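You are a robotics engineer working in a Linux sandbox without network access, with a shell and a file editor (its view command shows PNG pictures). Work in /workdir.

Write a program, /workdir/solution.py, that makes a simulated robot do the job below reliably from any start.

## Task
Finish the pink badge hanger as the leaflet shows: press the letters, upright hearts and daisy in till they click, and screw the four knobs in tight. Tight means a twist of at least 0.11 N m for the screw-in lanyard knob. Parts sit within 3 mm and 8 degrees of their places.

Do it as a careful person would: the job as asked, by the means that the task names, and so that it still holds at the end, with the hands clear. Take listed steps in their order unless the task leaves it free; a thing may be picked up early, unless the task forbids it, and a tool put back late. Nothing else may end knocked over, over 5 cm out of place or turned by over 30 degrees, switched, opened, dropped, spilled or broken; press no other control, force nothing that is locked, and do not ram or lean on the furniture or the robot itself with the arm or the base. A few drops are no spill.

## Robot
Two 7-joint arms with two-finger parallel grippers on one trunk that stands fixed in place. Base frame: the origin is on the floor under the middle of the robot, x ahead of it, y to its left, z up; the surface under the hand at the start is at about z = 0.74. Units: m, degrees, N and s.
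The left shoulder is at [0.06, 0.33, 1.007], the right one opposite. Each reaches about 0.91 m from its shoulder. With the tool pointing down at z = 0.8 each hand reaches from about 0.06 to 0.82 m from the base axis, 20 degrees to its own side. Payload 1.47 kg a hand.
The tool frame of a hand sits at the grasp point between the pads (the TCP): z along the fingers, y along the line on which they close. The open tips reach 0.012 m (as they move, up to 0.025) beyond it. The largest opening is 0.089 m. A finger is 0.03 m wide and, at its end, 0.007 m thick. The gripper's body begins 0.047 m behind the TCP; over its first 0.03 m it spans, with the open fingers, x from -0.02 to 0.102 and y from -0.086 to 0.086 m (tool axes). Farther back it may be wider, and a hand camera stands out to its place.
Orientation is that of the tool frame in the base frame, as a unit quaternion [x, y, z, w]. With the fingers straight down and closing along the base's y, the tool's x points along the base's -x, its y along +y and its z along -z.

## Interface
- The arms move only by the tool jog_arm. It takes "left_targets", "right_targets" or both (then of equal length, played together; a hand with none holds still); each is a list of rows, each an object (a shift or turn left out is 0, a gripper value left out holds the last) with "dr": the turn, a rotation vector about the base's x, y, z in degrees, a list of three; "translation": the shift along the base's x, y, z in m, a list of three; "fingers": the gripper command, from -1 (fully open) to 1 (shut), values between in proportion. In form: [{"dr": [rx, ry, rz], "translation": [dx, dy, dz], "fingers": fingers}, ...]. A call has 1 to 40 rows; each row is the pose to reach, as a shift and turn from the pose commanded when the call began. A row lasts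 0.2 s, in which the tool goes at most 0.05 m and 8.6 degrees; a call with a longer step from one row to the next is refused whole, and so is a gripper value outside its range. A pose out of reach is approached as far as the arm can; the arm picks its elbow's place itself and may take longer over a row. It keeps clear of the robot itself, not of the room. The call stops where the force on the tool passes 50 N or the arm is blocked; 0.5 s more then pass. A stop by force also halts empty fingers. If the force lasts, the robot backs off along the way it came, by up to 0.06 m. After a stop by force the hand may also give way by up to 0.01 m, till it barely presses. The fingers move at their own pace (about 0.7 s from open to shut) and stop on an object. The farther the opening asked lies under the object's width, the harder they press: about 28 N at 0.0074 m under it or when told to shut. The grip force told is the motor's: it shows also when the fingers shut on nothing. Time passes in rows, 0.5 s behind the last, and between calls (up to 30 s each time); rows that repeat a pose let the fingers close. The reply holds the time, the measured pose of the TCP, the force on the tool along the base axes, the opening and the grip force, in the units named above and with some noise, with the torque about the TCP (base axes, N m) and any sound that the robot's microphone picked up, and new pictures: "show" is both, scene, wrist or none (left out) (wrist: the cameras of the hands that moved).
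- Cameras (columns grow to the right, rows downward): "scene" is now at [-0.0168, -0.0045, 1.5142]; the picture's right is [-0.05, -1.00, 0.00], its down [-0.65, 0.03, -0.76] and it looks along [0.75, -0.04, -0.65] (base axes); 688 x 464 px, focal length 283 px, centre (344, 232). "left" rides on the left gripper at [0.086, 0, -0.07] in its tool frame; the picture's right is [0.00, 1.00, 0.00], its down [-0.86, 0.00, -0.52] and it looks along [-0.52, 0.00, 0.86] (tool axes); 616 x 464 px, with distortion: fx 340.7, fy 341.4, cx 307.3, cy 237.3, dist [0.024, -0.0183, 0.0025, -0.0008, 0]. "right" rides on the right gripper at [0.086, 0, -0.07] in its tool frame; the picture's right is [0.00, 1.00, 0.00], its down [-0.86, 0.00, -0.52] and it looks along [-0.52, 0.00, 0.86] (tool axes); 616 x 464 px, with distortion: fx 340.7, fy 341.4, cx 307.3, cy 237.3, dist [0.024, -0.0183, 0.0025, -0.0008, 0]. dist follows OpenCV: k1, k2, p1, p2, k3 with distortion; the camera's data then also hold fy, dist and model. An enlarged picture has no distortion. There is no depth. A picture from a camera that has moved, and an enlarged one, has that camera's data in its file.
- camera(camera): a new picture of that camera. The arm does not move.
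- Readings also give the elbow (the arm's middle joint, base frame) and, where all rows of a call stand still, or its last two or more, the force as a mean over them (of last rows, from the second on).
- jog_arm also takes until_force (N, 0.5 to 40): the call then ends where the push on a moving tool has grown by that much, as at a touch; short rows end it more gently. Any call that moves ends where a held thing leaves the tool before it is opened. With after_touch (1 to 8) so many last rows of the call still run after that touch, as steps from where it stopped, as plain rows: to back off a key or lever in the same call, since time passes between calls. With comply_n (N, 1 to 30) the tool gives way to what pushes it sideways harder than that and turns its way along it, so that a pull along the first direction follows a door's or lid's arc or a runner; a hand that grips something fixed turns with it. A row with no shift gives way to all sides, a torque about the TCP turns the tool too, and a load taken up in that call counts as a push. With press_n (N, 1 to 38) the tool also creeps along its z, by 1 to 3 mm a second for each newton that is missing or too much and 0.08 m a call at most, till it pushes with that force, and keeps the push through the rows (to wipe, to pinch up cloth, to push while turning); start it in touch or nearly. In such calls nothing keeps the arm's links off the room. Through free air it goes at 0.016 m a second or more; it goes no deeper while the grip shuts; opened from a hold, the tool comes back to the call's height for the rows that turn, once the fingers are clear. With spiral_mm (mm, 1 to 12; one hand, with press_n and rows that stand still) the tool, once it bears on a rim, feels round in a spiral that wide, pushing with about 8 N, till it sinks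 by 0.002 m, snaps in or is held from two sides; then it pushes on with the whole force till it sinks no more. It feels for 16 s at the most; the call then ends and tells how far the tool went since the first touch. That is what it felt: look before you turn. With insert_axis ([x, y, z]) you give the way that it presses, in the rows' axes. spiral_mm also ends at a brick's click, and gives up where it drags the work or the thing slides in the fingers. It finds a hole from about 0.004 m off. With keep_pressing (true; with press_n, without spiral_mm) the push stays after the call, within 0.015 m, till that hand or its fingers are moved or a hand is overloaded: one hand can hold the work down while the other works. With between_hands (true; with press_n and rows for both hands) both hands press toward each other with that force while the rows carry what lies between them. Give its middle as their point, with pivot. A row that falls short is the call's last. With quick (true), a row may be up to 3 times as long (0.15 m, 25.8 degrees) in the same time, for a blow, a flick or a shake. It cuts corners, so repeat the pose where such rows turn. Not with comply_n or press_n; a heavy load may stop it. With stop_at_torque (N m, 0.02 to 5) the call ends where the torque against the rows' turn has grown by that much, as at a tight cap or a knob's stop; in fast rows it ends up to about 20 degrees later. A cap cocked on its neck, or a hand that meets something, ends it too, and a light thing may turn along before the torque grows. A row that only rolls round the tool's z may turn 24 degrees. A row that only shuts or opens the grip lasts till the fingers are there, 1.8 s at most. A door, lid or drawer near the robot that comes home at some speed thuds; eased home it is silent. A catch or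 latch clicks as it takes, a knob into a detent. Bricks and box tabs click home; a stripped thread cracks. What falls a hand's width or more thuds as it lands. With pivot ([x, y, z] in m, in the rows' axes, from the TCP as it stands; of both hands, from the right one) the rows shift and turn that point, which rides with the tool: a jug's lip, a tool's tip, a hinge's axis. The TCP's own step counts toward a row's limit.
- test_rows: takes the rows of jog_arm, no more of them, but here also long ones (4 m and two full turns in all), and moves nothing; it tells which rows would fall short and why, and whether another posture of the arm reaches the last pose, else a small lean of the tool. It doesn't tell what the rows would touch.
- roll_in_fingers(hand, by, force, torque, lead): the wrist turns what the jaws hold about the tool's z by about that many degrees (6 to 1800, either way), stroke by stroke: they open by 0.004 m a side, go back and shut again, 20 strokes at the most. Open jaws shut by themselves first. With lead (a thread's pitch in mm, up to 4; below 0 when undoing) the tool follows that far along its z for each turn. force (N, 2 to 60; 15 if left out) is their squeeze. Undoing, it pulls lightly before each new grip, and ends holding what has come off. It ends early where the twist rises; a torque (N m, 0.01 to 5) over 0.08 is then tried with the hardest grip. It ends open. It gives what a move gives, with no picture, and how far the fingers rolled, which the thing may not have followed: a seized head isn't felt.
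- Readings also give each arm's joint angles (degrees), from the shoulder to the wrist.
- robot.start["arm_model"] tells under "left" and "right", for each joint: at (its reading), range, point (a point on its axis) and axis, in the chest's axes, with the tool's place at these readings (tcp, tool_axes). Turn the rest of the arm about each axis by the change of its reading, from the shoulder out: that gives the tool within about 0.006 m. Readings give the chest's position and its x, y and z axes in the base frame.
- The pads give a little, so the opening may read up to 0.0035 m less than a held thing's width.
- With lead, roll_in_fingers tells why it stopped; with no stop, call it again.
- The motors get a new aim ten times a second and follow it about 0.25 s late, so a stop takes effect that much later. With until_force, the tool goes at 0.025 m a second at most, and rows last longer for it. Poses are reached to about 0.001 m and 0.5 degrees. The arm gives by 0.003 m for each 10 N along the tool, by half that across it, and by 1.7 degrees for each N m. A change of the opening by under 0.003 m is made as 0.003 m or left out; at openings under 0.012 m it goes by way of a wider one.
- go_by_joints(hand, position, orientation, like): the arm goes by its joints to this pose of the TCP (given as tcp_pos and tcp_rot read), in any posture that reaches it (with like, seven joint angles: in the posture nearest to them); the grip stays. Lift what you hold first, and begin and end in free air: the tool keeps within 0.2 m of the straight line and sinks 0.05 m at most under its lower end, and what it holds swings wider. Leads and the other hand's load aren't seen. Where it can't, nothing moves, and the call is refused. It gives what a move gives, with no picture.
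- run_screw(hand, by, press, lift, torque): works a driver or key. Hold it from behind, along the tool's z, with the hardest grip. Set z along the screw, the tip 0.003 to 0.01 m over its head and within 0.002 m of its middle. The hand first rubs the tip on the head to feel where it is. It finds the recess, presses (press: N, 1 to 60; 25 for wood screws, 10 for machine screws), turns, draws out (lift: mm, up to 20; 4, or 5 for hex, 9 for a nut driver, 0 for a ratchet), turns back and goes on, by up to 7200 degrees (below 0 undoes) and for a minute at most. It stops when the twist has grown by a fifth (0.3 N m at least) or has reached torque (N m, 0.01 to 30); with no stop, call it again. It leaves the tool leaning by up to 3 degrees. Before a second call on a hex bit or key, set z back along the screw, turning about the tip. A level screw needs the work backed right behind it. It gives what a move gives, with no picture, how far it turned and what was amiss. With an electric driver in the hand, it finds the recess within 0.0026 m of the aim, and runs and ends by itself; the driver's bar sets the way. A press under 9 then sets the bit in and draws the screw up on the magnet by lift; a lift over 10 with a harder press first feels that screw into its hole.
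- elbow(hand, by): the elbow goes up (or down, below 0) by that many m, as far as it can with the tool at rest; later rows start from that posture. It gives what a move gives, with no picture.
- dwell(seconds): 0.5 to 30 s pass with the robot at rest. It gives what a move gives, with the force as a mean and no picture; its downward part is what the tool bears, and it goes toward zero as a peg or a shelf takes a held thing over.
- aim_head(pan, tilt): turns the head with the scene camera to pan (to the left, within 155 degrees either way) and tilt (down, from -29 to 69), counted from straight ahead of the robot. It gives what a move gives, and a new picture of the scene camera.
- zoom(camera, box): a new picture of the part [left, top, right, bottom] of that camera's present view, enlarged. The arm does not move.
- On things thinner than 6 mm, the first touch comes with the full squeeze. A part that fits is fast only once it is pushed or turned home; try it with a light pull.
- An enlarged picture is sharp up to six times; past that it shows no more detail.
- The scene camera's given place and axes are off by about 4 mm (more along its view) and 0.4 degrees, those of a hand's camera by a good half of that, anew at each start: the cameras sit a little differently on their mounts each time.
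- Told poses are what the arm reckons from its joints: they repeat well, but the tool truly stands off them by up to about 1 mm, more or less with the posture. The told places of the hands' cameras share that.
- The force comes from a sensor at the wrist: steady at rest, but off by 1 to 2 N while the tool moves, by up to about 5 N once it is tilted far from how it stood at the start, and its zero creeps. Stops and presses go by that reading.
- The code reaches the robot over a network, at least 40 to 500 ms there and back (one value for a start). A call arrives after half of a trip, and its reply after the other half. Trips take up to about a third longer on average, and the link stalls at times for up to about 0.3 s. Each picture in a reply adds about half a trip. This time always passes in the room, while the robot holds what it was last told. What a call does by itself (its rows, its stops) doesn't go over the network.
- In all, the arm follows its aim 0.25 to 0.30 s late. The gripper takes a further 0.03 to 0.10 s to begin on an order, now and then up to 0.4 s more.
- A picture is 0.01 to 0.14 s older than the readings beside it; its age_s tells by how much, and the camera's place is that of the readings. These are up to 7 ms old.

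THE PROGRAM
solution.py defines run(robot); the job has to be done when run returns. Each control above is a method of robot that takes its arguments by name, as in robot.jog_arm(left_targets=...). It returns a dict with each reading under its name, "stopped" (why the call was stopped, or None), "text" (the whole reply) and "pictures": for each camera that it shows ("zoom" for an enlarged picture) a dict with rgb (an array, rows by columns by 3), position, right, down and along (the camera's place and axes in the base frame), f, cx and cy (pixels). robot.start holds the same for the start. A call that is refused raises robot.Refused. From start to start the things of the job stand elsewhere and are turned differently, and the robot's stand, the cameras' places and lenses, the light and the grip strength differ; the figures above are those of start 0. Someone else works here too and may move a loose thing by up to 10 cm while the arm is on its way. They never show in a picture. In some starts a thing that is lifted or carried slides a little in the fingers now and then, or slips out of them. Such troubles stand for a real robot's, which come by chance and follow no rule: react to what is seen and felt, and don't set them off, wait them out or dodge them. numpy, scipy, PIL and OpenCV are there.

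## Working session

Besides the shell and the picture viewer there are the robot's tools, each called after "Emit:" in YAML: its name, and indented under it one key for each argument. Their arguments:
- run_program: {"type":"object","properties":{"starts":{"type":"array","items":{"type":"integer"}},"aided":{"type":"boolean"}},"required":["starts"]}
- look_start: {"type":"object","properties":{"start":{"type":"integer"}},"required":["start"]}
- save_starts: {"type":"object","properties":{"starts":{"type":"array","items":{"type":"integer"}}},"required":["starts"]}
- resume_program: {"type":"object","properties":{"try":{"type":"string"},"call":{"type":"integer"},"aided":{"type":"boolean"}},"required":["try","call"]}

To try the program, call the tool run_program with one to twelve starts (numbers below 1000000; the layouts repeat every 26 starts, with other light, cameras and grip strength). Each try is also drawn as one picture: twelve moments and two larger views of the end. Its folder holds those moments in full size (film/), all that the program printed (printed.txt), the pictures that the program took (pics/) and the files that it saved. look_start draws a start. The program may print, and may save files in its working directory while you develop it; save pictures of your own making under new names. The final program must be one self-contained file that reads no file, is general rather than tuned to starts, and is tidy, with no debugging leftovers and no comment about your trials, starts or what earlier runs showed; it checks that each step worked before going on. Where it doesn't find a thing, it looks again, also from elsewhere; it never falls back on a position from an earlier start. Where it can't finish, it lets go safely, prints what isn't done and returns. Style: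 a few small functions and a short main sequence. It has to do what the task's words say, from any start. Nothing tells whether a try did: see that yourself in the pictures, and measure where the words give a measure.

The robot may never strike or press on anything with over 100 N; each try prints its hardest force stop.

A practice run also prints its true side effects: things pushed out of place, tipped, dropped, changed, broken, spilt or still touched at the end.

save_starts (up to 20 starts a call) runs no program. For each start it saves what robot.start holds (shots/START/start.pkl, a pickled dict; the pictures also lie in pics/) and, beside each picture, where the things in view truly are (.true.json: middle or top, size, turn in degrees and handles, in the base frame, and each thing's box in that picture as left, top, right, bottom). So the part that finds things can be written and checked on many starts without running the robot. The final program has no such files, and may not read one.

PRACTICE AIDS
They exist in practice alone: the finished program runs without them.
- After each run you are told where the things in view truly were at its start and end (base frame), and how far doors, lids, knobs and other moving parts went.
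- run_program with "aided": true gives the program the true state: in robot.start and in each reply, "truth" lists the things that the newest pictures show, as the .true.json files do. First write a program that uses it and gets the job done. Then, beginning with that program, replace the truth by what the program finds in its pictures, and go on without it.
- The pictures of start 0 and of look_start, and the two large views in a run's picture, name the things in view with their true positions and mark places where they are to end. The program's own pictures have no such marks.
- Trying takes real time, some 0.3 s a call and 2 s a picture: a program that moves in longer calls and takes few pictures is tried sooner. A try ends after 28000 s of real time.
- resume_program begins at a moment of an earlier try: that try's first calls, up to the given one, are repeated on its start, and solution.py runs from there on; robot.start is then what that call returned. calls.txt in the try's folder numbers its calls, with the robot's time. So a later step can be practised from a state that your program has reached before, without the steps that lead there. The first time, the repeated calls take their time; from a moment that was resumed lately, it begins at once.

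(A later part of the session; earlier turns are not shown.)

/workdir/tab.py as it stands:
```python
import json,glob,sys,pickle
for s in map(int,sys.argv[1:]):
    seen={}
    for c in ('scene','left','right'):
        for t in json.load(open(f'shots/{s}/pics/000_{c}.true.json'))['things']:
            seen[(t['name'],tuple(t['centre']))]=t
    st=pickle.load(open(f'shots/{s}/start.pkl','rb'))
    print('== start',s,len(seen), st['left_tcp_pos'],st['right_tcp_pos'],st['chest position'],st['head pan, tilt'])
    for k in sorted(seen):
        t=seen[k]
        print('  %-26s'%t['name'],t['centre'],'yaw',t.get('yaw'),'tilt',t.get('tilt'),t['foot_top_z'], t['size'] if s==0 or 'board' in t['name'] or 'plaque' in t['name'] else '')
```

```bash
cd /workdir; python3 tab.py 10 11 12 13 14 15 16 17 18 19 20 21 22 23 24 25 26 | grep -v -e fabric -e shirt | sed 's/pegged letter/L/; s/screw-in lanyard //; s/wooden //; s/  */ /g' | grep -v plaque
```

```text
== start 10 16 [0.4346, 0.1591, 1.0193] [0.425, -0.1844, 1.0434] [-0.0001, 0.0001, 1.007] [-11.9, 51.2]
 badge hanger work board [0.602, -0.225, 0.75] yaw -90.0 tilt 0 [0.74, 0.761] [0.8, 0.32, 0.021]
 L a [0.744, -0.562, 0.761] yaw 78.0 tilt 6 [0.747, 0.774] 
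 L b [0.434, 0.022, 0.753] yaw -149.0 tilt 32 [0.732, 0.774] 
 L d [0.678, -0.417, 0.757] yaw -97.0 tilt 16 [0.74, 0.773] 
 L e [0.446, 0.124, 0.754] yaw 78.0 tilt 23 [0.732, 0.776] 
 L g [0.527, 0.062, 0.763] yaw 0.0 tilt 0 [0.752, 0.774] 
 L s [0.567, -0.587, 0.763] yaw -90.0 tilt 0 [0.752, 0.774] 
 knob [0.662, -0.019, 0.76] yaw 180.0 tilt 83 [0.74, 0.781] 
 knob [0.728, -0.264, 0.76] yaw -37.0 tilt 83 [0.742, 0.777] 
 knob [0.737, -0.18, 0.76] yaw -176.0 tilt 83 [0.741, 0.779] 
 knob [0.765, 0.048, 0.756] yaw 140.0 tilt 99 [0.734, 0.777] 
 daisy [0.692, 0.062, 0.763] yaw -90.0 tilt 0 [0.752, 0.774] 
 heart [0.549, -0.643, 0.753] yaw -99.0 tilt 90 [0.74, 0.766] 
 heart [0.56, 0.197, 0.749] yaw -178.0 tilt 90 [0.729, 0.769] 
== start 11 15 [0.4193, 0.1938, 1.0536] [0.4347, -0.1586, 1.0318] [0.0, -0.0002, 1.007] [-8.7, 51.0]
 badge hanger work board [0.602, -0.125, 0.75] yaw -90.0 tilt 0 [0.74, 0.761] [0.8, 0.32, 0.021]
 L a [0.527, -0.412, 0.763] yaw 180.0 tilt 0 [0.752, 0.774] 
 L b [0.612, 0.163, 0.763] yaw -90.0 tilt 0 [0.752, 0.774] 
 L d [0.746, -0.464, 0.757] yaw 168.0 tilt 16 [0.74, 0.773] 
 L e [0.768, 0.195, 0.753] yaw 18.0 tilt 35 [0.733, 0.774] 
 L g [0.465, 0.178, 0.76] yaw -28.0 tilt 24 [0.741, 0.779] 
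 L s [0.676, -0.348, 0.76] yaw 149.0 tilt 0 [0.749, 0.771] 
 knob [0.665, 0.025, 0.761] yaw -176.0 tilt 89 [0.748, 0.774] 
 knob [0.702, -0.28, 0.76] yaw -84.0 tilt 83 [0.742, 0.777] 
 knob [0.739, -0.305, 0.76] yaw 101.0 tilt 83 [0.74, 0.78] 
 knob [0.745, -0.064, 0.76] yaw 60.0 tilt 83 [0.744, 0.776] 
 daisy [0.461, 0.246, 0.76] yaw -123.0 tilt 0 [0.749, 0.772] 
 heart [0.549, -0.557, 0.751] yaw 54.0 tilt 180 [0.74, 0.762] 
 heart [0.592, 0.329, 0.751] yaw -2.0 tilt 180 [0.74, 0.762] 
== start 12 16 [0.4557, 0.23, 1.0725] [0.3613, -0.1511, 1.0829] [-0.0002, 0.0001, 1.0071] [-10.5, 49.8]
 badge hanger work board [0.602, -0.225, 0.75] yaw -90.0 tilt 0 [0.74, 0.761] [0.8, 0.32, 0.021]
 L a [0.527, -0.512, 0.763] yaw 180.0 tilt 0 [0.752, 0.774] 
 L b [0.481, 0.059, 0.762] yaw -20.0 tilt 6 [0.748, 0.776] 
 L d [0.734, -0.426, 0.757] yaw 153.0 tilt 16 [0.74, 0.773] 
 L e [0.567, 0.138, 0.763] yaw -90.0 tilt 0 [0.752, 0.774] 
 L g [0.737, -0.015, 0.76] yaw -24.0 tilt 0 [0.749, 0.771] 
 L s [0.442, -0.372, 0.755] yaw 96.0 tilt 24 [0.734, 0.777] 
 knob [0.662, -0.148, 0.76] yaw 150.0 tilt 83 [0.743, 0.777] 
 knob [0.671, -0.098, 0.76] yaw 166.0 tilt 83 [0.739, 0.781] 
 knob [0.735, -0.117, 0.76] yaw 95.0 tilt 83 [0.744, 0.776] 
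 knob [0.751, 0.182, 0.755] yaw 25.0 tilt 65 [0.731, 0.78] 
 daisy [0.63, 0.188, 0.751] yaw 6.0 tilt 0 [0.74, 0.763] 
 heart [0.726, -0.368, 0.759] yaw 150.0 tilt 40 [0.742, 0.776] 
 heart [0.752, 0.056, 0.759] yaw 132.0 tilt 40 [0.742, 0.776] 
== start 13 15 [0.4451, 0.1266, 0.9977] [0.4124, -0.2104, 1.0635] [0.0002, 0.0002, 1.0071] [-9.6, 51.5]
 badge hanger work board [0.602, -0.225, 0.75] yaw -90.0 tilt 0 [0.74, 0.761] [0.8, 0.32, 0.021]
 L a [0.527, -0.512, 0.763] yaw 180.0 tilt 0 [0.752, 0.774] 
 L b [0.612, 0.063, 0.763] yaw -90.0 tilt 0 [0.752, 0.774] 
 L e [0.447, -0.149, 0.751] yaw 0.0 tilt 0 [0.74, 0.762] 
 L g [0.762, 0.121, 0.754] yaw -146.0 tilt 35 [0.728, 0.781] 
 L s [0.459, -0.491, 0.76] yaw -3.0 tilt 0 [0.749, 0.771] 
 knob [0.397, -0.254, 0.751] yaw -15.0 tilt 83 [0.734, 0.768] 
 knob [0.675, -0.401, 0.76] yaw -4.0 tilt 83 [0.744, 0.776] 
 knob [0.675, -0.06, 0.76] yaw -142.0 tilt 83 [0.744, 0.776] 
 knob [0.74, -0.368, 0.76] yaw -36.0 tilt 83 [0.742, 0.778] 
 daisy [0.732, -0.088, 0.76] yaw -16.0 tilt 0 [0.749, 0.772] 
 heart [0.483, 0.147, 0.759] yaw 125.0 tilt 40 [0.742, 0.776] 
 heart [0.576, -0.648, 0.749] yaw -35.0 tilt 90 [0.729, 0.769] 
== start 14 15 [0.4725, 0.2319, 1.0049] [0.4415, -0.1392, 1.0561] [0.0001, 0.0, 1.007] [-1.5, 51.7]
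 badge hanger work board [0.602, -0.075, 0.75] yaw -90.0 tilt 0 [0.74, 0.761] [0.8, 0.32, 0.021]
 L a [0.414, -0.355, 0.749] yaw 43.0 tilt 16 [0.731, 0.767] 
 L b [0.474, 0.329, 0.758] yaw 23.0 tilt 41 [0.728, 0.788] 
 L d [0.582, -0.484, 0.757] yaw 80.0 tilt 29 [0.737, 0.776] 
 L e [0.766, 0.204, 0.751] yaw -157.0 tilt 0 [0.74, 0.762] 
 L g [0.753, 0.289, 0.756] yaw -115.0 tilt 18 [0.735, 0.776] 
 L s [0.677, -0.311, 0.76] yaw 91.0 tilt 0 [0.749, 0.771] 
 knob [0.443, -0.074, 0.756] yaw 159.0 tilt 98 [0.737, 0.775] 
 knob [0.721, -0.262, 0.76] yaw -127.0 tilt 83 [0.744, 0.776] 
 knob [0.747, -0.47, 0.756] yaw -22.0 tilt 98 [0.734, 0.777] 
 knob [0.766, 0.041, 0.755] yaw -18.0 tilt 65 [0.729, 0.782] 
 daisy [0.47, 0.225, 0.76] yaw 25.0 tilt 0 [0.749, 0.772] 
 heart [0.513, -0.489, 0.75] yaw -115.0 tilt 40 [0.733, 0.767] 
 heart [0.624, 0.336, 0.749] yaw -118.0 tilt 90 [0.729, 0.769] 
== start 15 16 [0.4905, 0.2119, 0.9989] [0.4261, -0.1799, 1.0475] [0.0001, -0.0, 1.0069] [-15.0, 52.0]
 badge hanger work board [0.602, -0.175, 0.75] yaw -90.0 tilt 0 [0.74, 0.761] [0.8, 0.32, 0.021]
 L a [0.514, -0.594, 0.766] yaw -9.0 tilt 90 [0.74, 0.791] 
 L b [0.57, 0.236, 0.753] yaw 88.0 tilt 35 [0.731, 0.775] 
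 L d [0.433, -0.426, 0.752] yaw 138.0 tilt 27 [0.728, 0.776] 
 L e [0.726, -0.007, 0.757] yaw 179.0 tilt 17 [0.74, 0.774] 
 L g [0.434, 0.006, 0.757] yaw 5.0 tilt 44 [0.732, 0.781] 
 L s [0.754, -0.523, 0.755] yaw -55.0 tilt 24 [0.734, 0.777] 
 knob [0.433, -0.072, 0.755] yaw -132.0 tilt 66 [0.729, 0.782] 
 knob [0.702, -0.395, 0.76] yaw 34.0 tilt 83 [0.741, 0.779] 
 knob [0.739, 0.176, 0.76] yaw 132.0 tilt 83 [0.742, 0.777] 
 knob [0.743, -0.151, 0.76] yaw 10.0 tilt 83 [0.741, 0.779] 
 daisy [0.713, 0.072, 0.759] yaw 48.0 tilt 34 [0.738, 0.781] 
 heart [0.414, -0.391, 0.751] yaw -94.0 tilt 180 [0.74, 0.762] 
 heart [0.415, 0.143, 0.749] yaw -97.0 tilt 90 [0.729, 0.769] 
== start 16 15 [0.3632, 0.146, 1.0864] [0.419, -0.1983, 1.0682] [0.0001, -0.0002, 1.0069] [-3.7, 51.6]
 badge hanger work board [0.602, -0.075, 0.75] yaw -90.0 tilt 0 [0.74, 0.761] [0.8, 0.32, 0.021]
 L a [0.705, -0.317, 0.759] yaw 7.0 tilt 17 [0.74, 0.778] 
 L b [0.612, 0.213, 0.763] yaw -90.0 tilt 0 [0.752, 0.774] 
 L d [0.61, -0.362, 0.763] yaw 0.0 tilt 0 [0.752, 0.774] 
 L e [0.727, 0.154, 0.761] yaw 169.0 tilt 4 [0.748, 0.774] 
 L g [0.445, 0.252, 0.756] yaw 100.0 tilt 16 [0.736, 0.775] 
 L s [0.445, -0.309, 0.755] yaw 69.0 tilt 24 [0.734, 0.777] 
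 knob [0.666, 0.014, 0.76] yaw 152.0 tilt 83 [0.739, 0.781] 
 knob [0.672, -0.079, 0.76] yaw -82.0 tilt 83 [0.744, 0.776] 
 knob [0.733, -0.241, 0.76] yaw -23.0 tilt 83 [0.742, 0.777] 
 knob [0.812, -0.397, 0.751] yaw 136.0 tilt 83 [0.73, 0.772] 
 daisy [0.606, 0.333, 0.75] yaw -29.0 tilt 34 [0.731, 0.77] 
 heart [0.477, -0.403, 0.759] yaw -78.0 tilt 32 [0.74, 0.779] 
 heart [0.717, 0.086, 0.759] yaw 137.0 tilt 40 [0.742, 0.776] 
== start 17 15 [0.4185, 0.1985, 1.0527] [0.4428, -0.1349, 1.0466] [0.0001, -0.0002, 1.0069] [-3.3, 51.5]
 badge hanger work board [0.602, -0.025, 0.75] yaw -90.0 tilt 0 [0.74, 0.761] [0.8, 0.32, 0.021]
 L a [0.644, -0.425, 0.76] yaw -24.0 tilt 33 [0.732, 0.788] 
 L b [0.711, 0.378, 0.758] yaw -169.0 tilt 35 [0.732, 0.783] 
 L d [0.492, -0.418, 0.762] yaw 78.0 tilt 7 [0.747, 0.777] 
 L e [0.451, 0.27, 0.757] yaw -104.0 tilt 17 [0.74, 0.774] 
 L g [0.722, 0.184, 0.76] yaw 62.0 tilt 0 [0.749, 0.771] 
 L s [0.754, -0.292, 0.76] yaw -169.0 tilt 0 [0.749, 0.771] 
 knob [0.464, -0.298, 0.76] yaw 76.0 tilt 83 [0.744, 0.776] 
 knob [0.67, -0.118, 0.76] yaw 43.0 tilt 83 [0.744, 0.776] 
 knob [0.718, 0.113, 0.76] yaw 74.0 tilt 83 [0.742, 0.777] 
 knob [0.73, -0.149, 0.76] yaw 10.0 tilt 83 [0.742, 0.777] 
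 daisy [0.443, 0.135, 0.76] yaw 20.0 tilt 0 [0.749, 0.772] 
 heart [0.7, -0.193, 0.759] yaw 70.0 tilt 40 [0.742, 0.776] 
 heart [0.795, 0.247, 0.751] yaw -119.0 tilt 180 [0.74, 0.762] 
== start 18 15 [0.3776, 0.2679, 1.0628] [0.3711, -0.1249, 1.0965] [-0.0, -0.0001, 1.0072] [-3.5, 51.2]
 badge hanger work board [0.602, -0.125, 0.75] yaw -90.0 tilt 0 [0.74, 0.761] [0.8, 0.32, 0.021]
 L a [0.527, -0.412, 0.763] yaw 180.0 tilt 0 [0.752, 0.774] 
 L b [0.435, 0.14, 0.753] yaw -95.0 tilt 25 [0.729, 0.777] 
 L d [0.764, -0.424, 0.753] yaw 83.0 tilt 24 [0.73, 0.777] 
 L e [0.567, 0.238, 0.763] yaw -90.0 tilt 0 [0.752, 0.774] 
 L g [0.739, 0.09, 0.76] yaw -86.0 tilt 0 [0.749, 0.771] 
 L s [0.449, -0.455, 0.755] yaw -65.0 tilt 24 [0.734, 0.777] 
 knob [0.425, -0.208, 0.751] yaw -175.0 tilt 84 [0.731, 0.771] 
 knob [0.555, 0.392, 0.751] yaw -32.0 tilt 83 [0.732, 0.77] 
 knob [0.688, -0.305, 0.76] yaw -43.0 tilt 83 [0.744, 0.776] 
 knob [0.743, -0.106, 0.761] yaw -103.0 tilt 89 [0.748, 0.775] 
 daisy [0.46, 0.217, 0.76] yaw 35.0 tilt 0 [0.749, 0.772] 
 heart [0.751, 0.233, 0.759] yaw 121.0 tilt 40 [0.742, 0.776] 
 heart [0.754, -0.584, 0.751] yaw 175.0 tilt 180 [0.74, 0.762] 
== start 19 15 [0.4109, 0.2138, 1.0982] [0.4512, -0.1031, 1.003] [0.0001, -0.0001, 1.007] [-0.2, 51.2]
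 badge hanger work board [0.602, -0.025, 0.75] yaw -90.0 tilt 0 [0.74, 0.761] [0.8, 0.32, 0.021]
 L a [0.469, -0.32, 0.758] yaw 92.0 tilt 16 [0.74, 0.776] 
 L b [0.721, 0.202, 0.757] yaw -103.0 tilt 17 [0.74, 0.773] 
 L d [0.61, -0.312, 0.763] yaw 0.0 tilt 0 [0.752, 0.774] 
 L e [0.442, 0.294, 0.753] yaw 177.0 tilt 35 [0.733, 0.774] 
 L g [0.698, 0.133, 0.76] yaw -97.0 tilt 0 [0.749, 0.771] 
 L s [0.467, -0.393, 0.759] yaw 22.0 tilt 31 [0.741, 0.778] 
 knob [0.448, -0.084, 0.76] yaw -124.0 tilt 83 [0.744, 0.776] 
 knob [0.66, 0.057, 0.76] yaw 180.0 tilt 83 [0.74, 0.78] 
 knob [0.662, -0.145, 0.76] yaw -53.0 tilt 83 [0.742, 0.777] 
 knob [0.756, -0.297, 0.756] yaw -49.0 tilt 98 [0.737, 0.775] 
 daisy [0.771, 0.285, 0.75] yaw 84.0 tilt 34 [0.731, 0.77] 
 heart [0.595, 0.405, 0.753] yaw -9.0 tilt 90 [0.74, 0.766] 
 heart [0.671, -0.227, 0.759] yaw 137.0 tilt 40 [0.742, 0.776] 
== start 20 15 [0.4407, 0.1417, 0.9972] [0.4015, -0.2303, 1.0545] [-0.0001, -0.0002, 1.007] [-20.6, 52.7]
 badge hanger work board [0.602, -0.225, 0.75] yaw -90.0 tilt 0 [0.74, 0.761] [0.8, 0.32, 0.021]
 L a [0.475, -0.605, 0.761] yaw -134.0 tilt 7 [0.747, 0.775] 
 L b [0.735, -0.012, 0.757] yaw -146.0 tilt 17 [0.74, 0.773] 
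 L e [0.506, 0.183, 0.757] yaw -135.0 tilt 23 [0.734, 0.78] 
 L g [0.442, 0.068, 0.755] yaw 149.0 tilt 34 [0.729, 0.781] 
 L s [0.467, -0.495, 0.76] yaw -10.0 tilt 0 [0.749, 0.771] 
 knob [0.659, -0.243, 0.76] yaw -174.0 tilt 83 [0.739, 0.781] 
 knob [0.674, -0.07, 0.76] yaw 110.0 tilt 83 [0.74, 0.78] 
 knob [0.73, -0.396, 0.76] yaw 158.0 tilt 83 [0.744, 0.776] 
 knob [0.73, -0.129, 0.76] yaw -163.0 tilt 83 [0.742, 0.777] 
 daisy [0.64, 0.22, 0.751] yaw -15.0 tilt 180 [0.74, 0.762] 
 heart [0.6, -0.647, 0.749] yaw -3.0 tilt 90 [0.729, 0.769] 
 heart [0.652, 0.137, 0.763] yaw -90.0 tilt 0 [0.752, 0.774] 
== start 21 15 [0.4296, 0.1724, 1.0712] [0.4125, -0.2095, 1.0882] [-0.0001, -0.0001, 1.0069] [-5.3, 51.7]
 badge hanger work board [0.602, -0.125, 0.75] yaw -90.0 tilt 0 [0.74, 0.761] [0.8, 0.32, 0.021]
 L a [0.442, -0.443, 0.755] yaw -41.0 tilt 24 [0.735, 0.776] 
 L b [0.483, 0.252, 0.762] yaw -2.0 tilt 8 [0.748, 0.776] 
 L d [0.748, -0.501, 0.756] yaw 145.0 tilt 13 [0.738, 0.774] 
 L e [0.438, 0.101, 0.751] yaw 43.0 tilt 0 [0.74, 0.762] 
 L g [0.746, 0.18, 0.761] yaw 115.0 tilt 26 [0.74, 0.781] 
 L s [0.529, -0.538, 0.751] yaw -86.0 tilt 0 [0.74, 0.762] 
 knob [0.456, 0.029, 0.76] yaw -11.0 tilt 83 [0.741, 0.779] 
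 knob [0.663, -0.095, 0.76] yaw -61.0 tilt 83 [0.742, 0.777] 
 knob [0.742, -0.287, 0.76] yaw 35.0 tilt 83 [0.741, 0.779] 
 knob [0.75, 0.016, 0.76] yaw -52.0 tilt 83 [0.744, 0.776] 
 daisy [0.73, 0.247, 0.759] yaw 12.0 tilt 34 [0.74, 0.779] 
 heart [0.673, 0.037, 0.759] yaw 177.0 tilt 40 [0.742, 0.776] 
 heart [0.679, -0.362, 0.758] yaw -168.0 tilt 90 [0.738, 0.778] 
== start 22 14 [0.4323, 0.1669, 1.0167] [0.3975, -0.2376, 1.0916] [-0.0001, -0.0001, 1.007] [-14.2, 53.9]
 badge hanger work board [0.602, -0.125, 0.75] yaw -90.0 tilt 0 [0.74, 0.761] [0.8, 0.32, 0.021]
 L a [0.448, -0.398, 0.755] yaw 89.0 tilt 32 [0.732, 0.778] 
 L b [0.726, 0.084, 0.757] yaw -47.0 tilt 17 [0.74, 0.773] 
 L d [0.483, -0.533, 0.756] yaw 72.0 tilt 24 [0.737, 0.775] 
 L e [0.772, 0.216, 0.754] yaw -74.0 tilt 24 [0.731, 0.777] 
 L g [0.468, 0.193, 0.76] yaw 53.0 tilt 24 [0.741, 0.779] 
 L s [0.567, -0.487, 0.763] yaw -90.0 tilt 0 [0.752, 0.774] 
 knob [0.375, 0.05, 0.751] yaw 7.0 tilt 83 [0.733, 0.769] 
 knob [0.676, -0.341, 0.76] yaw 118.0 tilt 83 [0.741, 0.779] 
 knob [0.729, -0.218, 0.76] yaw 32.0 tilt 83 [0.742, 0.777] 
 knob [0.754, -0.129, 0.758] yaw 77.0 tilt 93 [0.741, 0.774] 
 daisy [0.532, 0.293, 0.756] yaw 180.0 tilt 90 [0.735, 0.777] 
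 heart [0.749, -0.005, 0.759] yaw -99.0 tilt 40 [0.742, 0.776] 
== start 23 15 [0.3766, 0.1073, 1.0755] [0.4182, -0.1975, 1.034] [-0.0001, -0.0, 1.0071] [-15.1, 52.0]
 badge hanger work board [0.602, -0.225, 0.75] yaw -90.0 tilt 0 [0.74, 0.761] [0.8, 0.32, 0.021]
 L a [0.791, -0.517, 0.754] yaw -88.0 tilt 90 [0.721, 0.787] 
 L b [0.612, 0.063, 0.763] yaw -90.0 tilt 0 [0.752, 0.774] 
 L d [0.713, -0.391, 0.757] yaw -73.0 tilt 16 [0.74, 0.773] 
 L e [0.485, 0.088, 0.762] yaw 52.0 tilt 7 [0.747, 0.777] 
 L g [0.475, 0.182, 0.755] yaw 147.0 tilt 33 [0.729, 0.781] 
 L s [0.469, -0.612, 0.756] yaw -166.0 tilt 16 [0.737, 0.774] 
 knob [0.668, -0.175, 0.76] yaw -159.0 tilt 83 [0.739, 0.781] 
 knob [0.673, -0.271, 0.76] yaw 54.0 tilt 83 [0.744, 0.776] 
 knob [0.725, -0.03, 0.76] yaw -148.0 tilt 83 [0.74, 0.78] 
 knob [0.753, -0.187, 0.76] yaw -38.0 tilt 83 [0.742, 0.778] 
 daisy [0.731, 0.087, 0.759] yaw -141.0 tilt 34 [0.738, 0.781] 
 heart [0.468, -0.545, 0.759] yaw -85.0 tilt 40 [0.742, 0.776] 
 heart [0.734, -0.127, 0.759] yaw 9.0 tilt 40 [0.742, 0.776] 
== start 24 15 [0.4386, 0.2395, 1.0779] [0.4267, -0.1783, 1.0074] [0.0002, 0.0001, 1.007] [0.3, 51.2]
 badge hanger work board [0.602, -0.025, 0.75] yaw -90.0 tilt 0 [0.74, 0.761] [0.8, 0.32, 0.021]
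 L a [0.448, -0.375, 0.758] yaw 147.0 tilt 18 [0.739, 0.776] 
 L b [0.612, 0.263, 0.763] yaw -90.0 tilt 0 [0.752, 0.774] 
 L d [0.61, -0.312, 0.763] yaw 0.0 tilt 0 [0.752, 0.774] 
 L e [0.478, 0.382, 0.756] yaw 56.0 tilt 33 [0.731, 0.781] 
 L g [0.712, 0.162, 0.76] yaw 54.0 tilt 0 [0.749, 0.771] 
 L s [0.751, -0.31, 0.76] yaw 37.0 tilt 0 [0.749, 0.771] 
 knob [0.669, -0.122, 0.76] yaw 145.0 tilt 84 [0.74, 0.78] 
 knob [0.73, -0.166, 0.76] yaw -138.0 tilt 83 [0.744, 0.776] 
 knob [0.745, 0.072, 0.76] yaw -126.0 tilt 83 [0.741, 0.779] 
 knob [0.756, -0.206, 0.756] yaw 60.0 tilt 98 [0.736, 0.775] 
 daisy [0.432, 0.289, 0.751] yaw -66.0 tilt 0 [0.74, 0.763] 
 heart [0.706, -0.242, 0.759] yaw 173.0 tilt 40 [0.742, 0.776] 
 heart [0.782, 0.31, 0.749] yaw 114.0 tilt 90 [0.729, 0.769] 
== start 25 15 [0.4286, 0.1742, 0.997] [0.4306, -0.1715, 1.0379] [-0.0, -0.0001, 1.007] [-12.3, 52.0]
 badge hanger work board [0.602, -0.125, 0.75] yaw -90.0 tilt 0 [0.74, 0.761] [0.8, 0.32, 0.021]
 L a [0.701, -0.542, 0.753] yaw 174.0 tilt 25 [0.731, 0.775] 
 L b [0.768, 0.176, 0.753] yaw 98.0 tilt 25 [0.729, 0.777] 
 L d [0.755, -0.407, 0.751] yaw 173.0 tilt 0 [0.74, 0.762] 
 L e [0.441, 0.196, 0.754] yaw -115.0 tilt 24 [0.731, 0.777] 
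 L g [0.527, 0.162, 0.763] yaw 0.0 tilt 0 [0.752, 0.774] 
 L s [0.548, -0.565, 0.751] yaw 66.0 tilt 180 [0.74, 0.762] 
 knob [0.367, -0.41, 0.751] yaw -146.0 tilt 83 [0.731, 0.771] 
 knob [0.706, 0.109, 0.76] yaw -93.0 tilt 83 [0.742, 0.777] 
 knob [0.743, -0.25, 0.76] yaw 143.0 tilt 83 [0.739, 0.781] 
 knob [0.765, -0.115, 0.755] yaw 34.0 tilt 65 [0.731, 0.78] 
 daisy [0.678, 0.049, 0.76] yaw 61.0 tilt 0 [0.749, 0.772] 
 heart [0.481, -0.488, 0.759] yaw 157.0 tilt 32 [0.74, 0.779] 
 heart [0.747, 0.257, 0.759] yaw 112.0 tilt 40 [0.742, 0.776] 
== start 26 15 [0.379, 0.2646, 1.0971] [0.4579, -0.0686, 1.006] [-0.0002, 0.0, 1.0069] [-1.6, 50.6]
 badge hanger work board [0.602, -0.025, 0.75] yaw -90.0 tilt 0 [0.74, 0.761] [0.8, 0.32, 0.021]
 L a [0.527, -0.312, 0.763] yaw 180.0 tilt 0 [0.752, 0.774] 
 L b [0.74, 0.178, 0.757] yaw -4.0 tilt 17 [0.74, 0.773] 
 L d [0.61, -0.312, 0.763] yaw 0.0 tilt 0 [0.752, 0.774] 
 L e [0.758, 0.271, 0.757] yaw 55.0 tilt 34 [0.731, 0.783] 
 L g [0.448, 0.243, 0.76] yaw -16.0 tilt 0 [0.749, 0.771] 
 L s [0.435, -0.203, 0.751] yaw 177.0 tilt 0 [0.74, 0.762] 
 knob [0.466, -0.354, 0.76] yaw -114.0 tilt 83 [0.744, 0.776] 
 knob [0.681, 0.163, 0.76] yaw -34.0 tilt 83 [0.744, 0.776] 
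 knob [0.72, -0.264, 0.76] yaw 84.0 tilt 83 [0.742, 0.777] 
 knob [0.766, 0.01, 0.755] yaw -9.0 tilt 65 [0.728, 0.782] 
 daisy [0.744, 0.087, 0.76] yaw -134.0 tilt 0 [0.749, 0.772] 
 heart [0.472, 0.347, 0.759] yaw 176.0 tilt 40 [0.742, 0.776] 
 heart [0.72, -0.182, 0.759] yaw -57.0 tilt 40 [0.742, 0.776] 
```

```bash
cd /workdir; cat > solution.py <<'E'
import numpy as np, pickle
from scipy.spatial.transform import Rotation as Rot

def move(robot, st, hand, p, R=None, show='none', fingers=None):
    p0=np.array(st[hand+'_tcp_pos']); R0=Rot.from_quat(st[hand+'_tcp_rot'])
    d=np.array(p)-p0; rv=(R*R0.inv()).as_rotvec(degrees=True) if R is not None else np.zeros(3)
    n=int(max(np.linalg.norm(d)/0.04,np.linalg.norm(rv)/8,1))+1
    rows=[{'translation':list(d*(i+1)/n),'dr':list(rv*(i+1)/n)} for i in range(n)]
    r=robot.jog_arm(**{hand+'_targets':rows},show=show)
    print(r['text'])
    return r

def run(robot):
    st=robot.start
    D=Rot.from_quat([0,1,0,0])
    st=move(robot,st,'right',[0.35,-0.45,1.0],D)
    st=move(robot,st,'left',[0.35,0.45,1.0],D)
    r=robot.camera(camera='scene'); print(r['text'])
    r=robot.zoom(camera='scene',box=[265,160,405,255]); print(r['text'])
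    r=robot.zoom(camera='scene',box=[270,165,340,212]); print(r['text'])
    r=robot.zoom(camera='scene',box=[200,230,350,340]); print(r['text'])
    r=robot.zoom(camera='scene',box=[340,230,490,340]); print(r['text'])
    st=move(robot,st,'right',[0.55,-0.025,0.95],D,show='wrist')
    st=move(robot,st,'right',[0.62,-0.025,0.95],Rot.from_euler('y',-35,degrees=True)*D,show='wrist')
    r=robot.zoom(camera='right',box=[150,100,460,330]); print(r['text'])
E
```

```text
(no output)
```

Emit:
run_program:
  starts: [0]
  aided: true

```text
start 0: the program ran to its end; ended at 11 s after 10 calls; force stops 0; side effects: none; picture: runs/004_start0/film.png
truly, at the start (base frame, m): pegged letter b middle [0.74, 0.178, 0.757], turned -4.0 degrees; pegged letter a middle [0.527, -0.312, 0.763], turned 180.0 degrees; pegged letter d middle [0.61, -0.312, 0.763], turned 0.0 degrees; pegged letter g middle [0.448, 0.243, 0.76], turned -16.0 degrees; pegged letter e middle [0.758, 0.271, 0.757], turned 55.0 degrees; pegged letter s middle [0.435, -0.203, 0.751], turned 177.0 degrees; wooden heart middle [0.472, 0.347, 0.759], turned 176.0 degrees; wooden heart middle [0.72, -0.182, 0.759], turned -57.0 degrees; wooden daisy middle [0.744, 0.087, 0.76], turned -134.0 degrees; screw-in lanyard knob middle [0.681, 0.163, 0.76], turned -34.0 degrees; screw-in lanyard knob middle [0.72, -0.264, 0.76], turned 84.0 degrees; screw-in lanyard knob middle [0.766, 0.01, 0.755], turned -9.0 degrees; screw-in lanyard knob middle [0.466, -0.354, 0.76], turned -114.0 degrees; drilled pink plaque middle [0.557, -0.025, 0.759], turned -90.0 degrees; badge hanger work board middle [0.602, -0.025, 0.75], turned -90.0 degrees
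truly, at the end (base frame, m): pegged letter b middle [0.74, 0.178, 0.757], turned -4.0 degrees; pegged letter g middle [0.448, 0.243, 0.76], turned -16.0 degrees; pegged letter e middle [0.758, 0.271, 0.757], turned 55.0 degrees; pegged letter s middle [0.435, -0.203, 0.751], turned 177.0 degrees; wooden heart middle [0.472, 0.347, 0.759], turned 176.0 degrees; wooden heart middle [0.72, -0.182, 0.759], turned -57.0 degrees; wooden daisy middle [0.744, 0.087, 0.76], turned -134.0 degrees; screw-in lanyard knob middle [0.681, 0.163, 0.76], turned -34.0 degrees; screw-in lanyard knob middle [0.72, -0.264, 0.76], turned 84.0 degrees; screw-in lanyard knob middle [0.766, 0.01, 0.755], turned -9.0 degrees; screw-in lanyard knob middle [0.466, -0.354, 0.76], turned -114.0 degrees; drilled pink plaque middle [0.557, -0.025, 0.759], turned -90.0 degrees; badge hanger work board middle [0.602, -0.025, 0.75], turned -90.0 degrees; badge hanger leaflet middle [0.886, -0.01, 0.873], turned -90.0 degrees; fabric paint middle [0.474, 0.74, 0.831], turned -90.0 degrees; folded painted t-shirt middle [0.502, 0.745, 0.771], turned -89.0 degrees
02]
right_force: [0.1, 0.1, 0.0]
right_ft_torque: [-0.02, 0.04, 0.0]
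right_gripper_width: 0.0888
right_finger_force: 0.0
right_joint angles: [48.4, -56.4, -47.5, 138.2, -38.3, 88.4, -162.0]
right_elbow: [-0.0599, -0.524, 1.199]
left joints allow a turn about the tool's z of: [360.0, -100.0]
chest position: [-0.0, 0.0, 1.0069]
chest axes: [[1.0, 0.0, 0.0001], [0.0, 1.0, 0.0], [-0.0001, 0.0, 1.0]]
head pan, tilt: [-3.0, 40.9]
hardest press of base, trunk or arm so far: 47 N
stops so far: 1
taken
4.88 times; it has an f, cx and cy of its own
9.83 times; it has an f, cx and cy of its own
4.22 times; it has an f, cx and cy of its own
4.22 times; it has an f, cx and cy of its own
clock: 8.7
left_tcp_pos: [0.3498, 0.4494, 1.0003]
left_tcp_rot: [0.0, 1.0, 0.001, 0.0]
left_force: [0.2, -0.1, 0.2]
left_ft_torque: [0.02, 0.04, -0.01]
left_gripper_width: 0.0888
left_finger_force: 0.0
left_joint angles: [-39.3, -33.4, 13.9, 140.8, 7.9, 71.9, 149.9]
left_elbow: [-0.024, 0.2449, 1.2802]
right_tcp_pos: [0.5504, -0.0255, 0.9499]
right_tcp_rot: [0.002, 1.0, -0.003, -0.003]
right_force: [0.5, -0.6, 0.5]
right_ft_torque: [0.08, 0.06, -0.02]
right_gripper_width: 0.0888
right_finger_force: 0.0
right_joint angles: [73.6, 32.2, -54.1, 90.0, 26.8, 72.2, -164.8]
right_elbow: [0.152, -0.167, 1.2392]
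right joints allow a turn about the tool's z of: [360.0, -10.0]
chest position: [0.0001, -0.0001, 1.0069]
chest axes: [[1.0, 0.0001, 0.0], [-0.0001, 1.0, 0.0001], [0.0, -0.0001, 1.0]]
head pan, tilt: [-3.0, 40.9]
hardest press of base, trunk or arm so far: 47 N
stops so far: 1
clock: 10.6
left_tcp_pos: [0.3498, 0.4494, 1.0002]
left_tcp_rot: [0.0, 1.0, 0.0, 0.0]
left_force: [0.3, -0.1, 0.0]
left_ft_torque: [0.0, 0.05, -0.01]
left_gripper_width: 0.0888
left_finger_force: 0.1
left_joint angles: [-39.3, -33.3, 13.9, 140.7, 7.9, 71.9, 149.9]
left_elbow: [-0.024, 0.2449, 1.2802]
right_tcp_pos: [0.6195, -0.0246, 0.9506]
right_tcp_rot: [-0.002, 0.953, 0.001, 0.302]
right_force: [0.7, 0.5, -0.2]
right_ft_torque: [-0.05, 0.07, -0.08]
right_gripper_width: 0.0888
right_finger_force: 0.0
right_joint angles: [88.3, 31.4, -61.8, 111.7, 17.7, 23.0, -157.1]
right_elbow: [0.111, -0.158, 1.244]
right joints allow a turn about the tool's z of: [360.0, -50.0]
chest position: [0.0001, -0.0001, 1.0069]
chest axes: [[1.0, 0.0, 0.0], [0.0, 1.0, 0.0001], [0.0, -0.0001, 1.0]]
head pan, tilt: [-3.0, 40.9]
hardest press of base, trunk or arm so far: 47 N
stops so far: 1
2.00 times; it has an f, cx and cy of its own
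```

```bash
cd /workdir; ls runs/004_start0 runs/004_start0/*/; cat runs/004_start0/calls.txt | cut -c1-300; head -50 runs/004_start0/printed.txt
```

```text
runs/004_start0:
calls.txt
film
film.png
pics
printed.txt
solution.py

runs/004_start0/film/:
00_0s.png
01_0s.png
02_5s.png
03_5s.png
04_5s.png
05_5s.png
06_11s.png
07_11s.png
08_11s.png
09_11s.png
10_11s.png
11_11s.png

runs/004_start0/pics/:
000_left.json
000_left.png
000_right.json
000_right.png
000_scene.json
000_scene.png
003_scene.json
003_scene.png
004_zoom.json
004_zoom.png
005_zoom.json
005_zoom.png
006_zoom.json
006_zoom.png
007_zoom.json
007_zoom.png
008_right.json
008_right.png
009_right.json
009_right.png
011_zoom.json
011_zoom.png
1 3.2 s jog_arm
2 4.7 s jog_arm
3 4.8 s camera
4 5.1 s zoom
5 5.2 s zoom
6 5.4 s zoom
7 5.6 s zoom
8 8.7 s jog_arm
9 10.6 s jog_arm
10 10.8 s zoom
clock: 3.2
left_tcp_pos: [0.4483, 0.3434, 1.0399]
left_tcp_rot: [0.0, 1.0, 0.0, 0.0]
left_force: [0.1, -0.1, -0.1]
left_ft_torque: [0.02, 0.02, -0.01]
left_gripper_width: 0.0888
left_finger_force: 0.0
left_joint angles: [-35.7, -20.4, 28.7, 122.7, 9.9, 75.6, 169.0]
left_elbow: [0.027, 0.275, 1.2982]
right_tcp_pos: [0.3518, -0.4344, 0.9997]
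right_tcp_rot: [-0.008, 1.0, -0.004, -0.002]
right_force: [0.3, -0.2, 0.0]
right_ft_torque: [0.04, 0.05, -0.01]
right_gripper_width: 0.0888
right_finger_force: 0.0
right_joint angles: [48.4, -56.4, -47.4, 138.2, -38.3, 88.4, -162.0]
right_elbow: [-0.0601, -0.5231, 1.199]
right joints allow a turn about the tool's z of: [360.0, -60.0]
the right forearm leant on something, up to 48 N
chest position: [0.0001, 0.0, 1.0069]
chest axes: [[1.0, 0.0, 0.0], [0.0, 1.0, 0.0], [0.0, 0.0, 1.0]]
head pan, tilt: [-3.0, 40.9]
hardest press of base, trunk or arm so far: 47 N
stops so far: 1
stopped in row 8 (right hand): the arm was blocked (forearm on something outside); the commanded pose is now the measured one
clock: 4.7
left_tcp_pos: [0.349, 0.4497, 0.9997]
left_tcp_rot: [0.0, 1.0, -0.001, 0.001]
left_force: [-0.1, 0.1, 0.0]
left_ft_torque: [0.0, 0.01, 0.0]
left_gripper_width: 0.0888
left_finger_force: 0.0
left_joint angles: [-39.2, -33.5, 13.7, 140.9, 8.0, 71.9, 149.7]
left_elbow: [-0.024, 0.2449, 1.2802]
right_tcp_pos: [0.3517, -0.4344, 0.9998]
right_tcp_rot: [-0.008, 1.0, -0.004, -0.002]
right_force: [0.1, 0.1, 0.0]
right_ft_torque: [-0.02, 0.04, 0.0]
right_gripper_width: 0.0888
right_finger_force: 0.0
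right_joint angles: [48.4, -56.4, -47.5, 138.2, -38.3, 88.4, -162.0]
right_elbow: [-0.0599, -0.524, 1.199]
left joints allow a turn about the tool's z of: [360.0, -100.0]
chest position: [-0.0, 0.0, 1.0069]
chest axes: [[1.0, 0.0, 0.0001], [0.0, 1.0, 0.0], [-0.0001, 0.0, 1.0]]
head pan, tilt: [-3.0, 40.9]
hardest press of base, trunk or arm so far: 47 N
stops so far: 1
taken
4.88 times; it has an f, cx and cy of its own
```

View /workdir/runs/004_start0/film.png

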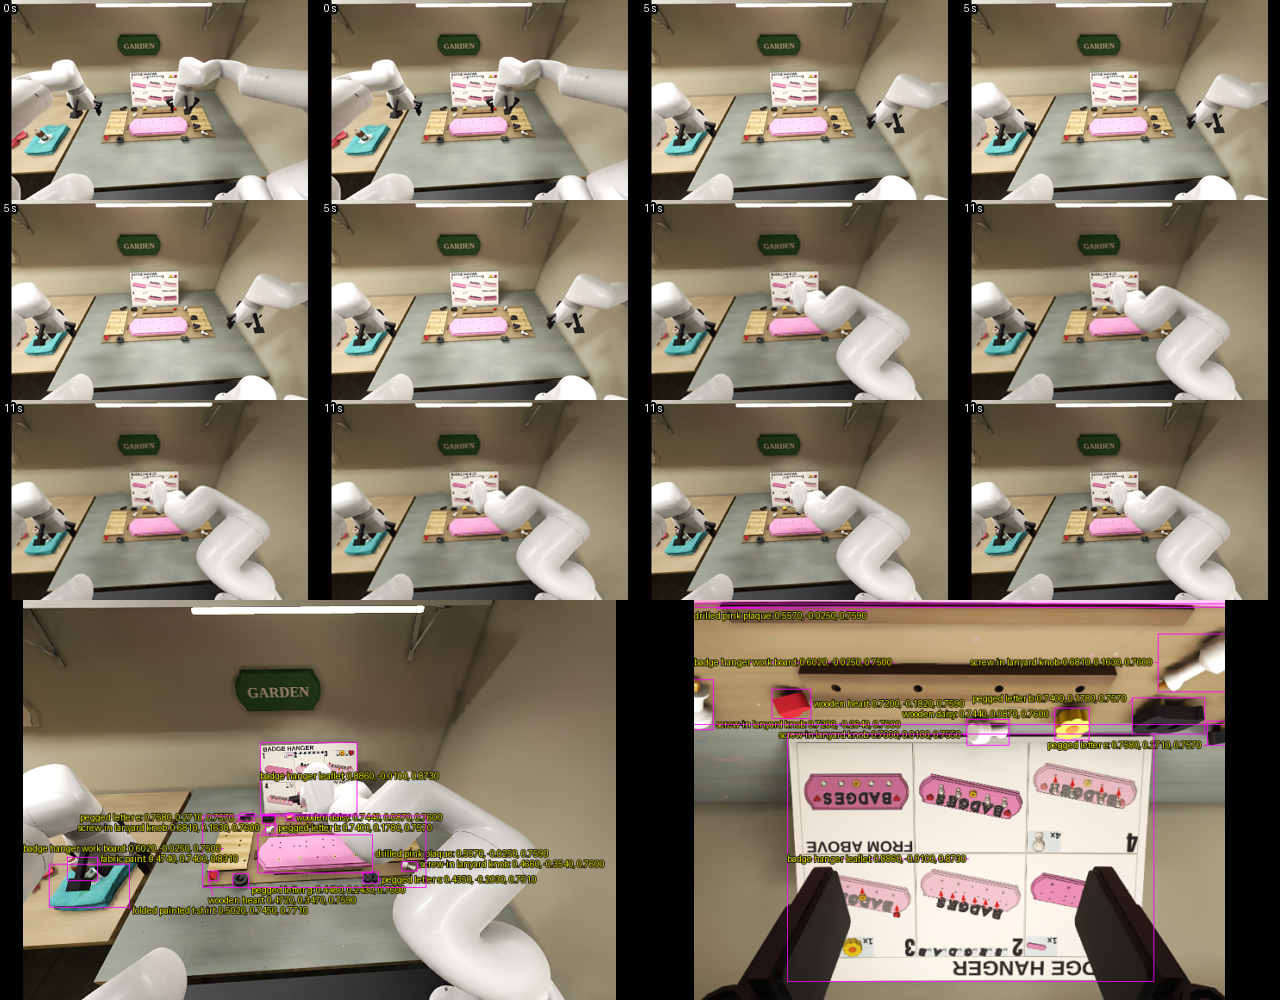

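View /workdir/runs/004_start0/pics/004_zoom.png

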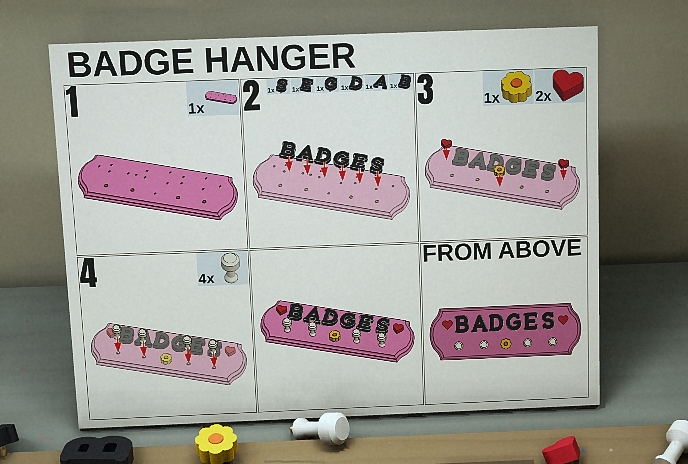

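View /workdir/runs/004_start0/pics/003_scene.png

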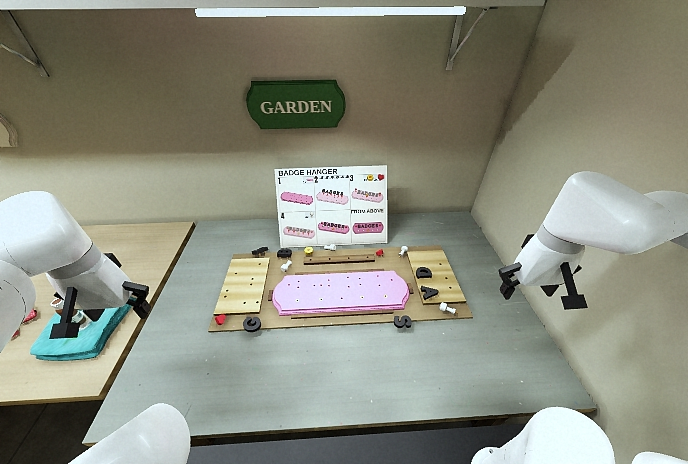

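View /workdir/runs/004_start0/pics/006_zoom.png

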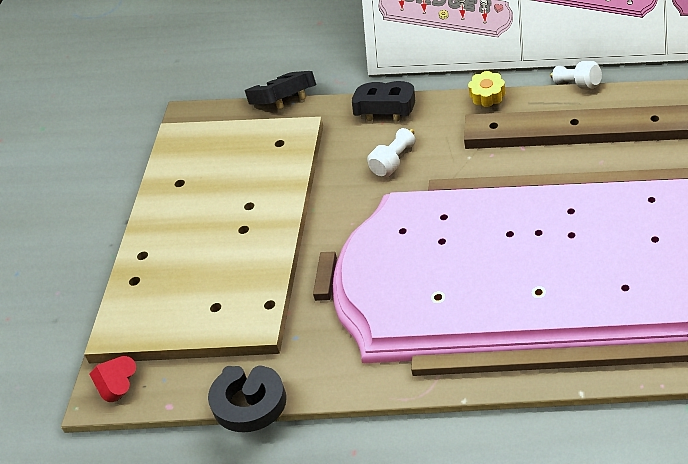

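View /workdir/runs/004_start0/pics/008_right.png

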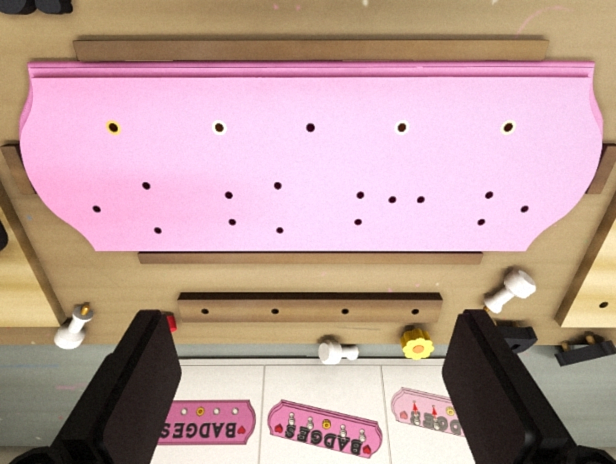

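View /workdir/runs/004_start0/pics/011_zoom.png

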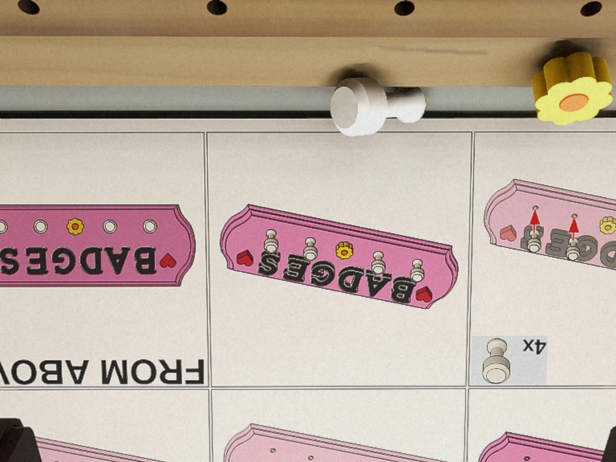

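```bash
cd /workdir; mkdir -p v; python3 -c "
import pickle,cv2,numpy as np
ims=[]
for s in list(range(29))+[52]:
    st=pickle.load(open(f'shots/{s}/start.pkl','rb'))
    p=st['pictures']
    print(s,round(p['scene']['f']),round(p['right']['f']),round(p['left']['f']),p['right']['cx'],p['right']['cy'],p['right']['dist'][:2], [int(p[c]['rgb'].mean()) for c in p],p['scene']['position'])
    im=cv2.resize(p['right']['rgb'],(308,232),interpolation=cv2.INTER_AREA)[:,:,::-1].copy()
    cv2.putText(im,str(s),(5,20),0,0.7,(0,0,255),2)
    ims.append(im)
cv2.imwrite('v/m.png',np.vstack([np.hstack(ims[i*5:i*5+5]) for i in range(6)]))
"
```

```text
0 283 341 341 307.3 237.3 [ 0.024  -0.0183] [138, 144, 145] [-0.0168 -0.0045  1.5142]
1 286 341 341 307.3 237.3 [ 0.024  -0.0183] [135, 148, 124] [-0.0259 -0.0033  1.499 ]
2 268 341 341 307.3 237.3 [ 0.024  -0.0183] [130, 126, 160] [-0.0302 -0.0176  1.4959]
3 262 341 341 307.3 237.3 [ 0.024  -0.0183] [141, 136, 151] [-0.0257 -0.0068  1.4994]
4 257 341 341 307.3 237.3 [ 0.024  -0.0183] [113, 133, 116] [-0.0263 -0.0113  1.4994]
5 266 341 341 307.3 237.3 [ 0.024  -0.0183] [116, 128, 147] [-0.0253 -0.003   1.4997]
6 308 341 341 307.3 237.3 [ 0.024  -0.0183] [111, 124, 111] [-0.0262 -0.0092  1.4992]
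7 274 341 341 307.3 237.3 [ 0.024  -0.0183] [120, 133, 138] [-0.0291 -0.0144  1.4965]
8 288 341 341 307.3 237.3 [ 0.024  -0.0183] [90, 121, 133] [-0.0262 -0.0114  1.4996]
9 259 341 341 307.3 237.3 [ 0.024  -0.0183] [135, 149, 178] [-0.0294 -0.0149  1.4962]
10 259 341 341 307.3 237.3 [ 0.024  -0.0183] [127, 148, 124] [-0.027  -0.0157  1.4996]
11 281 341 341 307.3 237.3 [ 0.024  -0.0183] [102, 129, 108] [-0.026  -0.0116  1.4999]
12 333 341 341 307.3 237.3 [ 0.024  -0.0183] [112, 132, 109] [-0.0253 -0.0142  1.5015]
13 259 341 341 307.3 237.3 [ 0.024  -0.0183] [128, 150, 157] [-0.0268 -0.0127  1.4992]
14 334 341 341 307.3 237.3 [ 0.024  -0.0183] [110, 109, 130] [-0.0259 -0.002   1.499 ]
15 351 341 341 307.3 237.3 [ 0.024  -0.0183] [112, 127, 130] [-0.0287 -0.0197  1.4985]
16 333 341 341 307.3 237.3 [ 0.024  -0.0183] [133, 126, 127] [-0.0259 -0.0048  1.499 ]
17 279 341 341 307.3 237.3 [ 0.024  -0.0183] [108, 109, 113] [-0.0258 -0.0044  1.4991]
18 311 341 341 307.3 237.3 [ 0.024  -0.0183] [141, 121, 146] [-0.0255 -0.0047  1.4996]
19 343 341 341 307.3 237.3 [ 0.024  -0.0183] [135, 125, 127] [-2.5300e-02 -3.0000e-04  1.4995e+00]
20 301 341 341 307.3 237.3 [ 0.024  -0.0183] [121, 117, 110] [-0.0317 -0.0264  1.4975]
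21 262 341 341 307.3 237.3 [ 0.024  -0.0183] [117, 98, 111] [-0.0261 -0.007   1.4989]
22 334 341 341 307.3 237.3 [ 0.024  -0.0183] [129, 178, 189] [-0.0303 -0.0181  1.496 ]
23 257 341 341 307.3 237.3 [ 0.024  -0.0183] [134, 160, 174] [-0.0288 -0.0197  1.4985]
24 283 341 341 307.3 237.3 [ 0.024  -0.0183] [121, 110, 116] [-2.5400e-02  4.0000e-04  1.4995e+00]
25 310 341 341 307.3 237.3 [ 0.024  -0.0183] [115, 116, 125] [-0.0279 -0.0162  1.4986]
26 332 341 341 307.3 237.3 [ 0.024  -0.0183] [136, 108, 117] [-0.0248 -0.0023  1.5003]
27 280 341 341 307.3 237.3 [ 0.024  -0.0183] [107, 119, 144] [-2.6000e-02  1.0000e-03  1.4987e+00]
28 353 341 341 307.3 237.3 [ 0.024  -0.0183] [140, 151, 149] [-0.0302 -0.0179  1.4962]
52 270 341 341 307.3 237.3 [ 0.024  -0.0183] [130, 129, 125] [-0.0255 -0.0047  1.4997]
```

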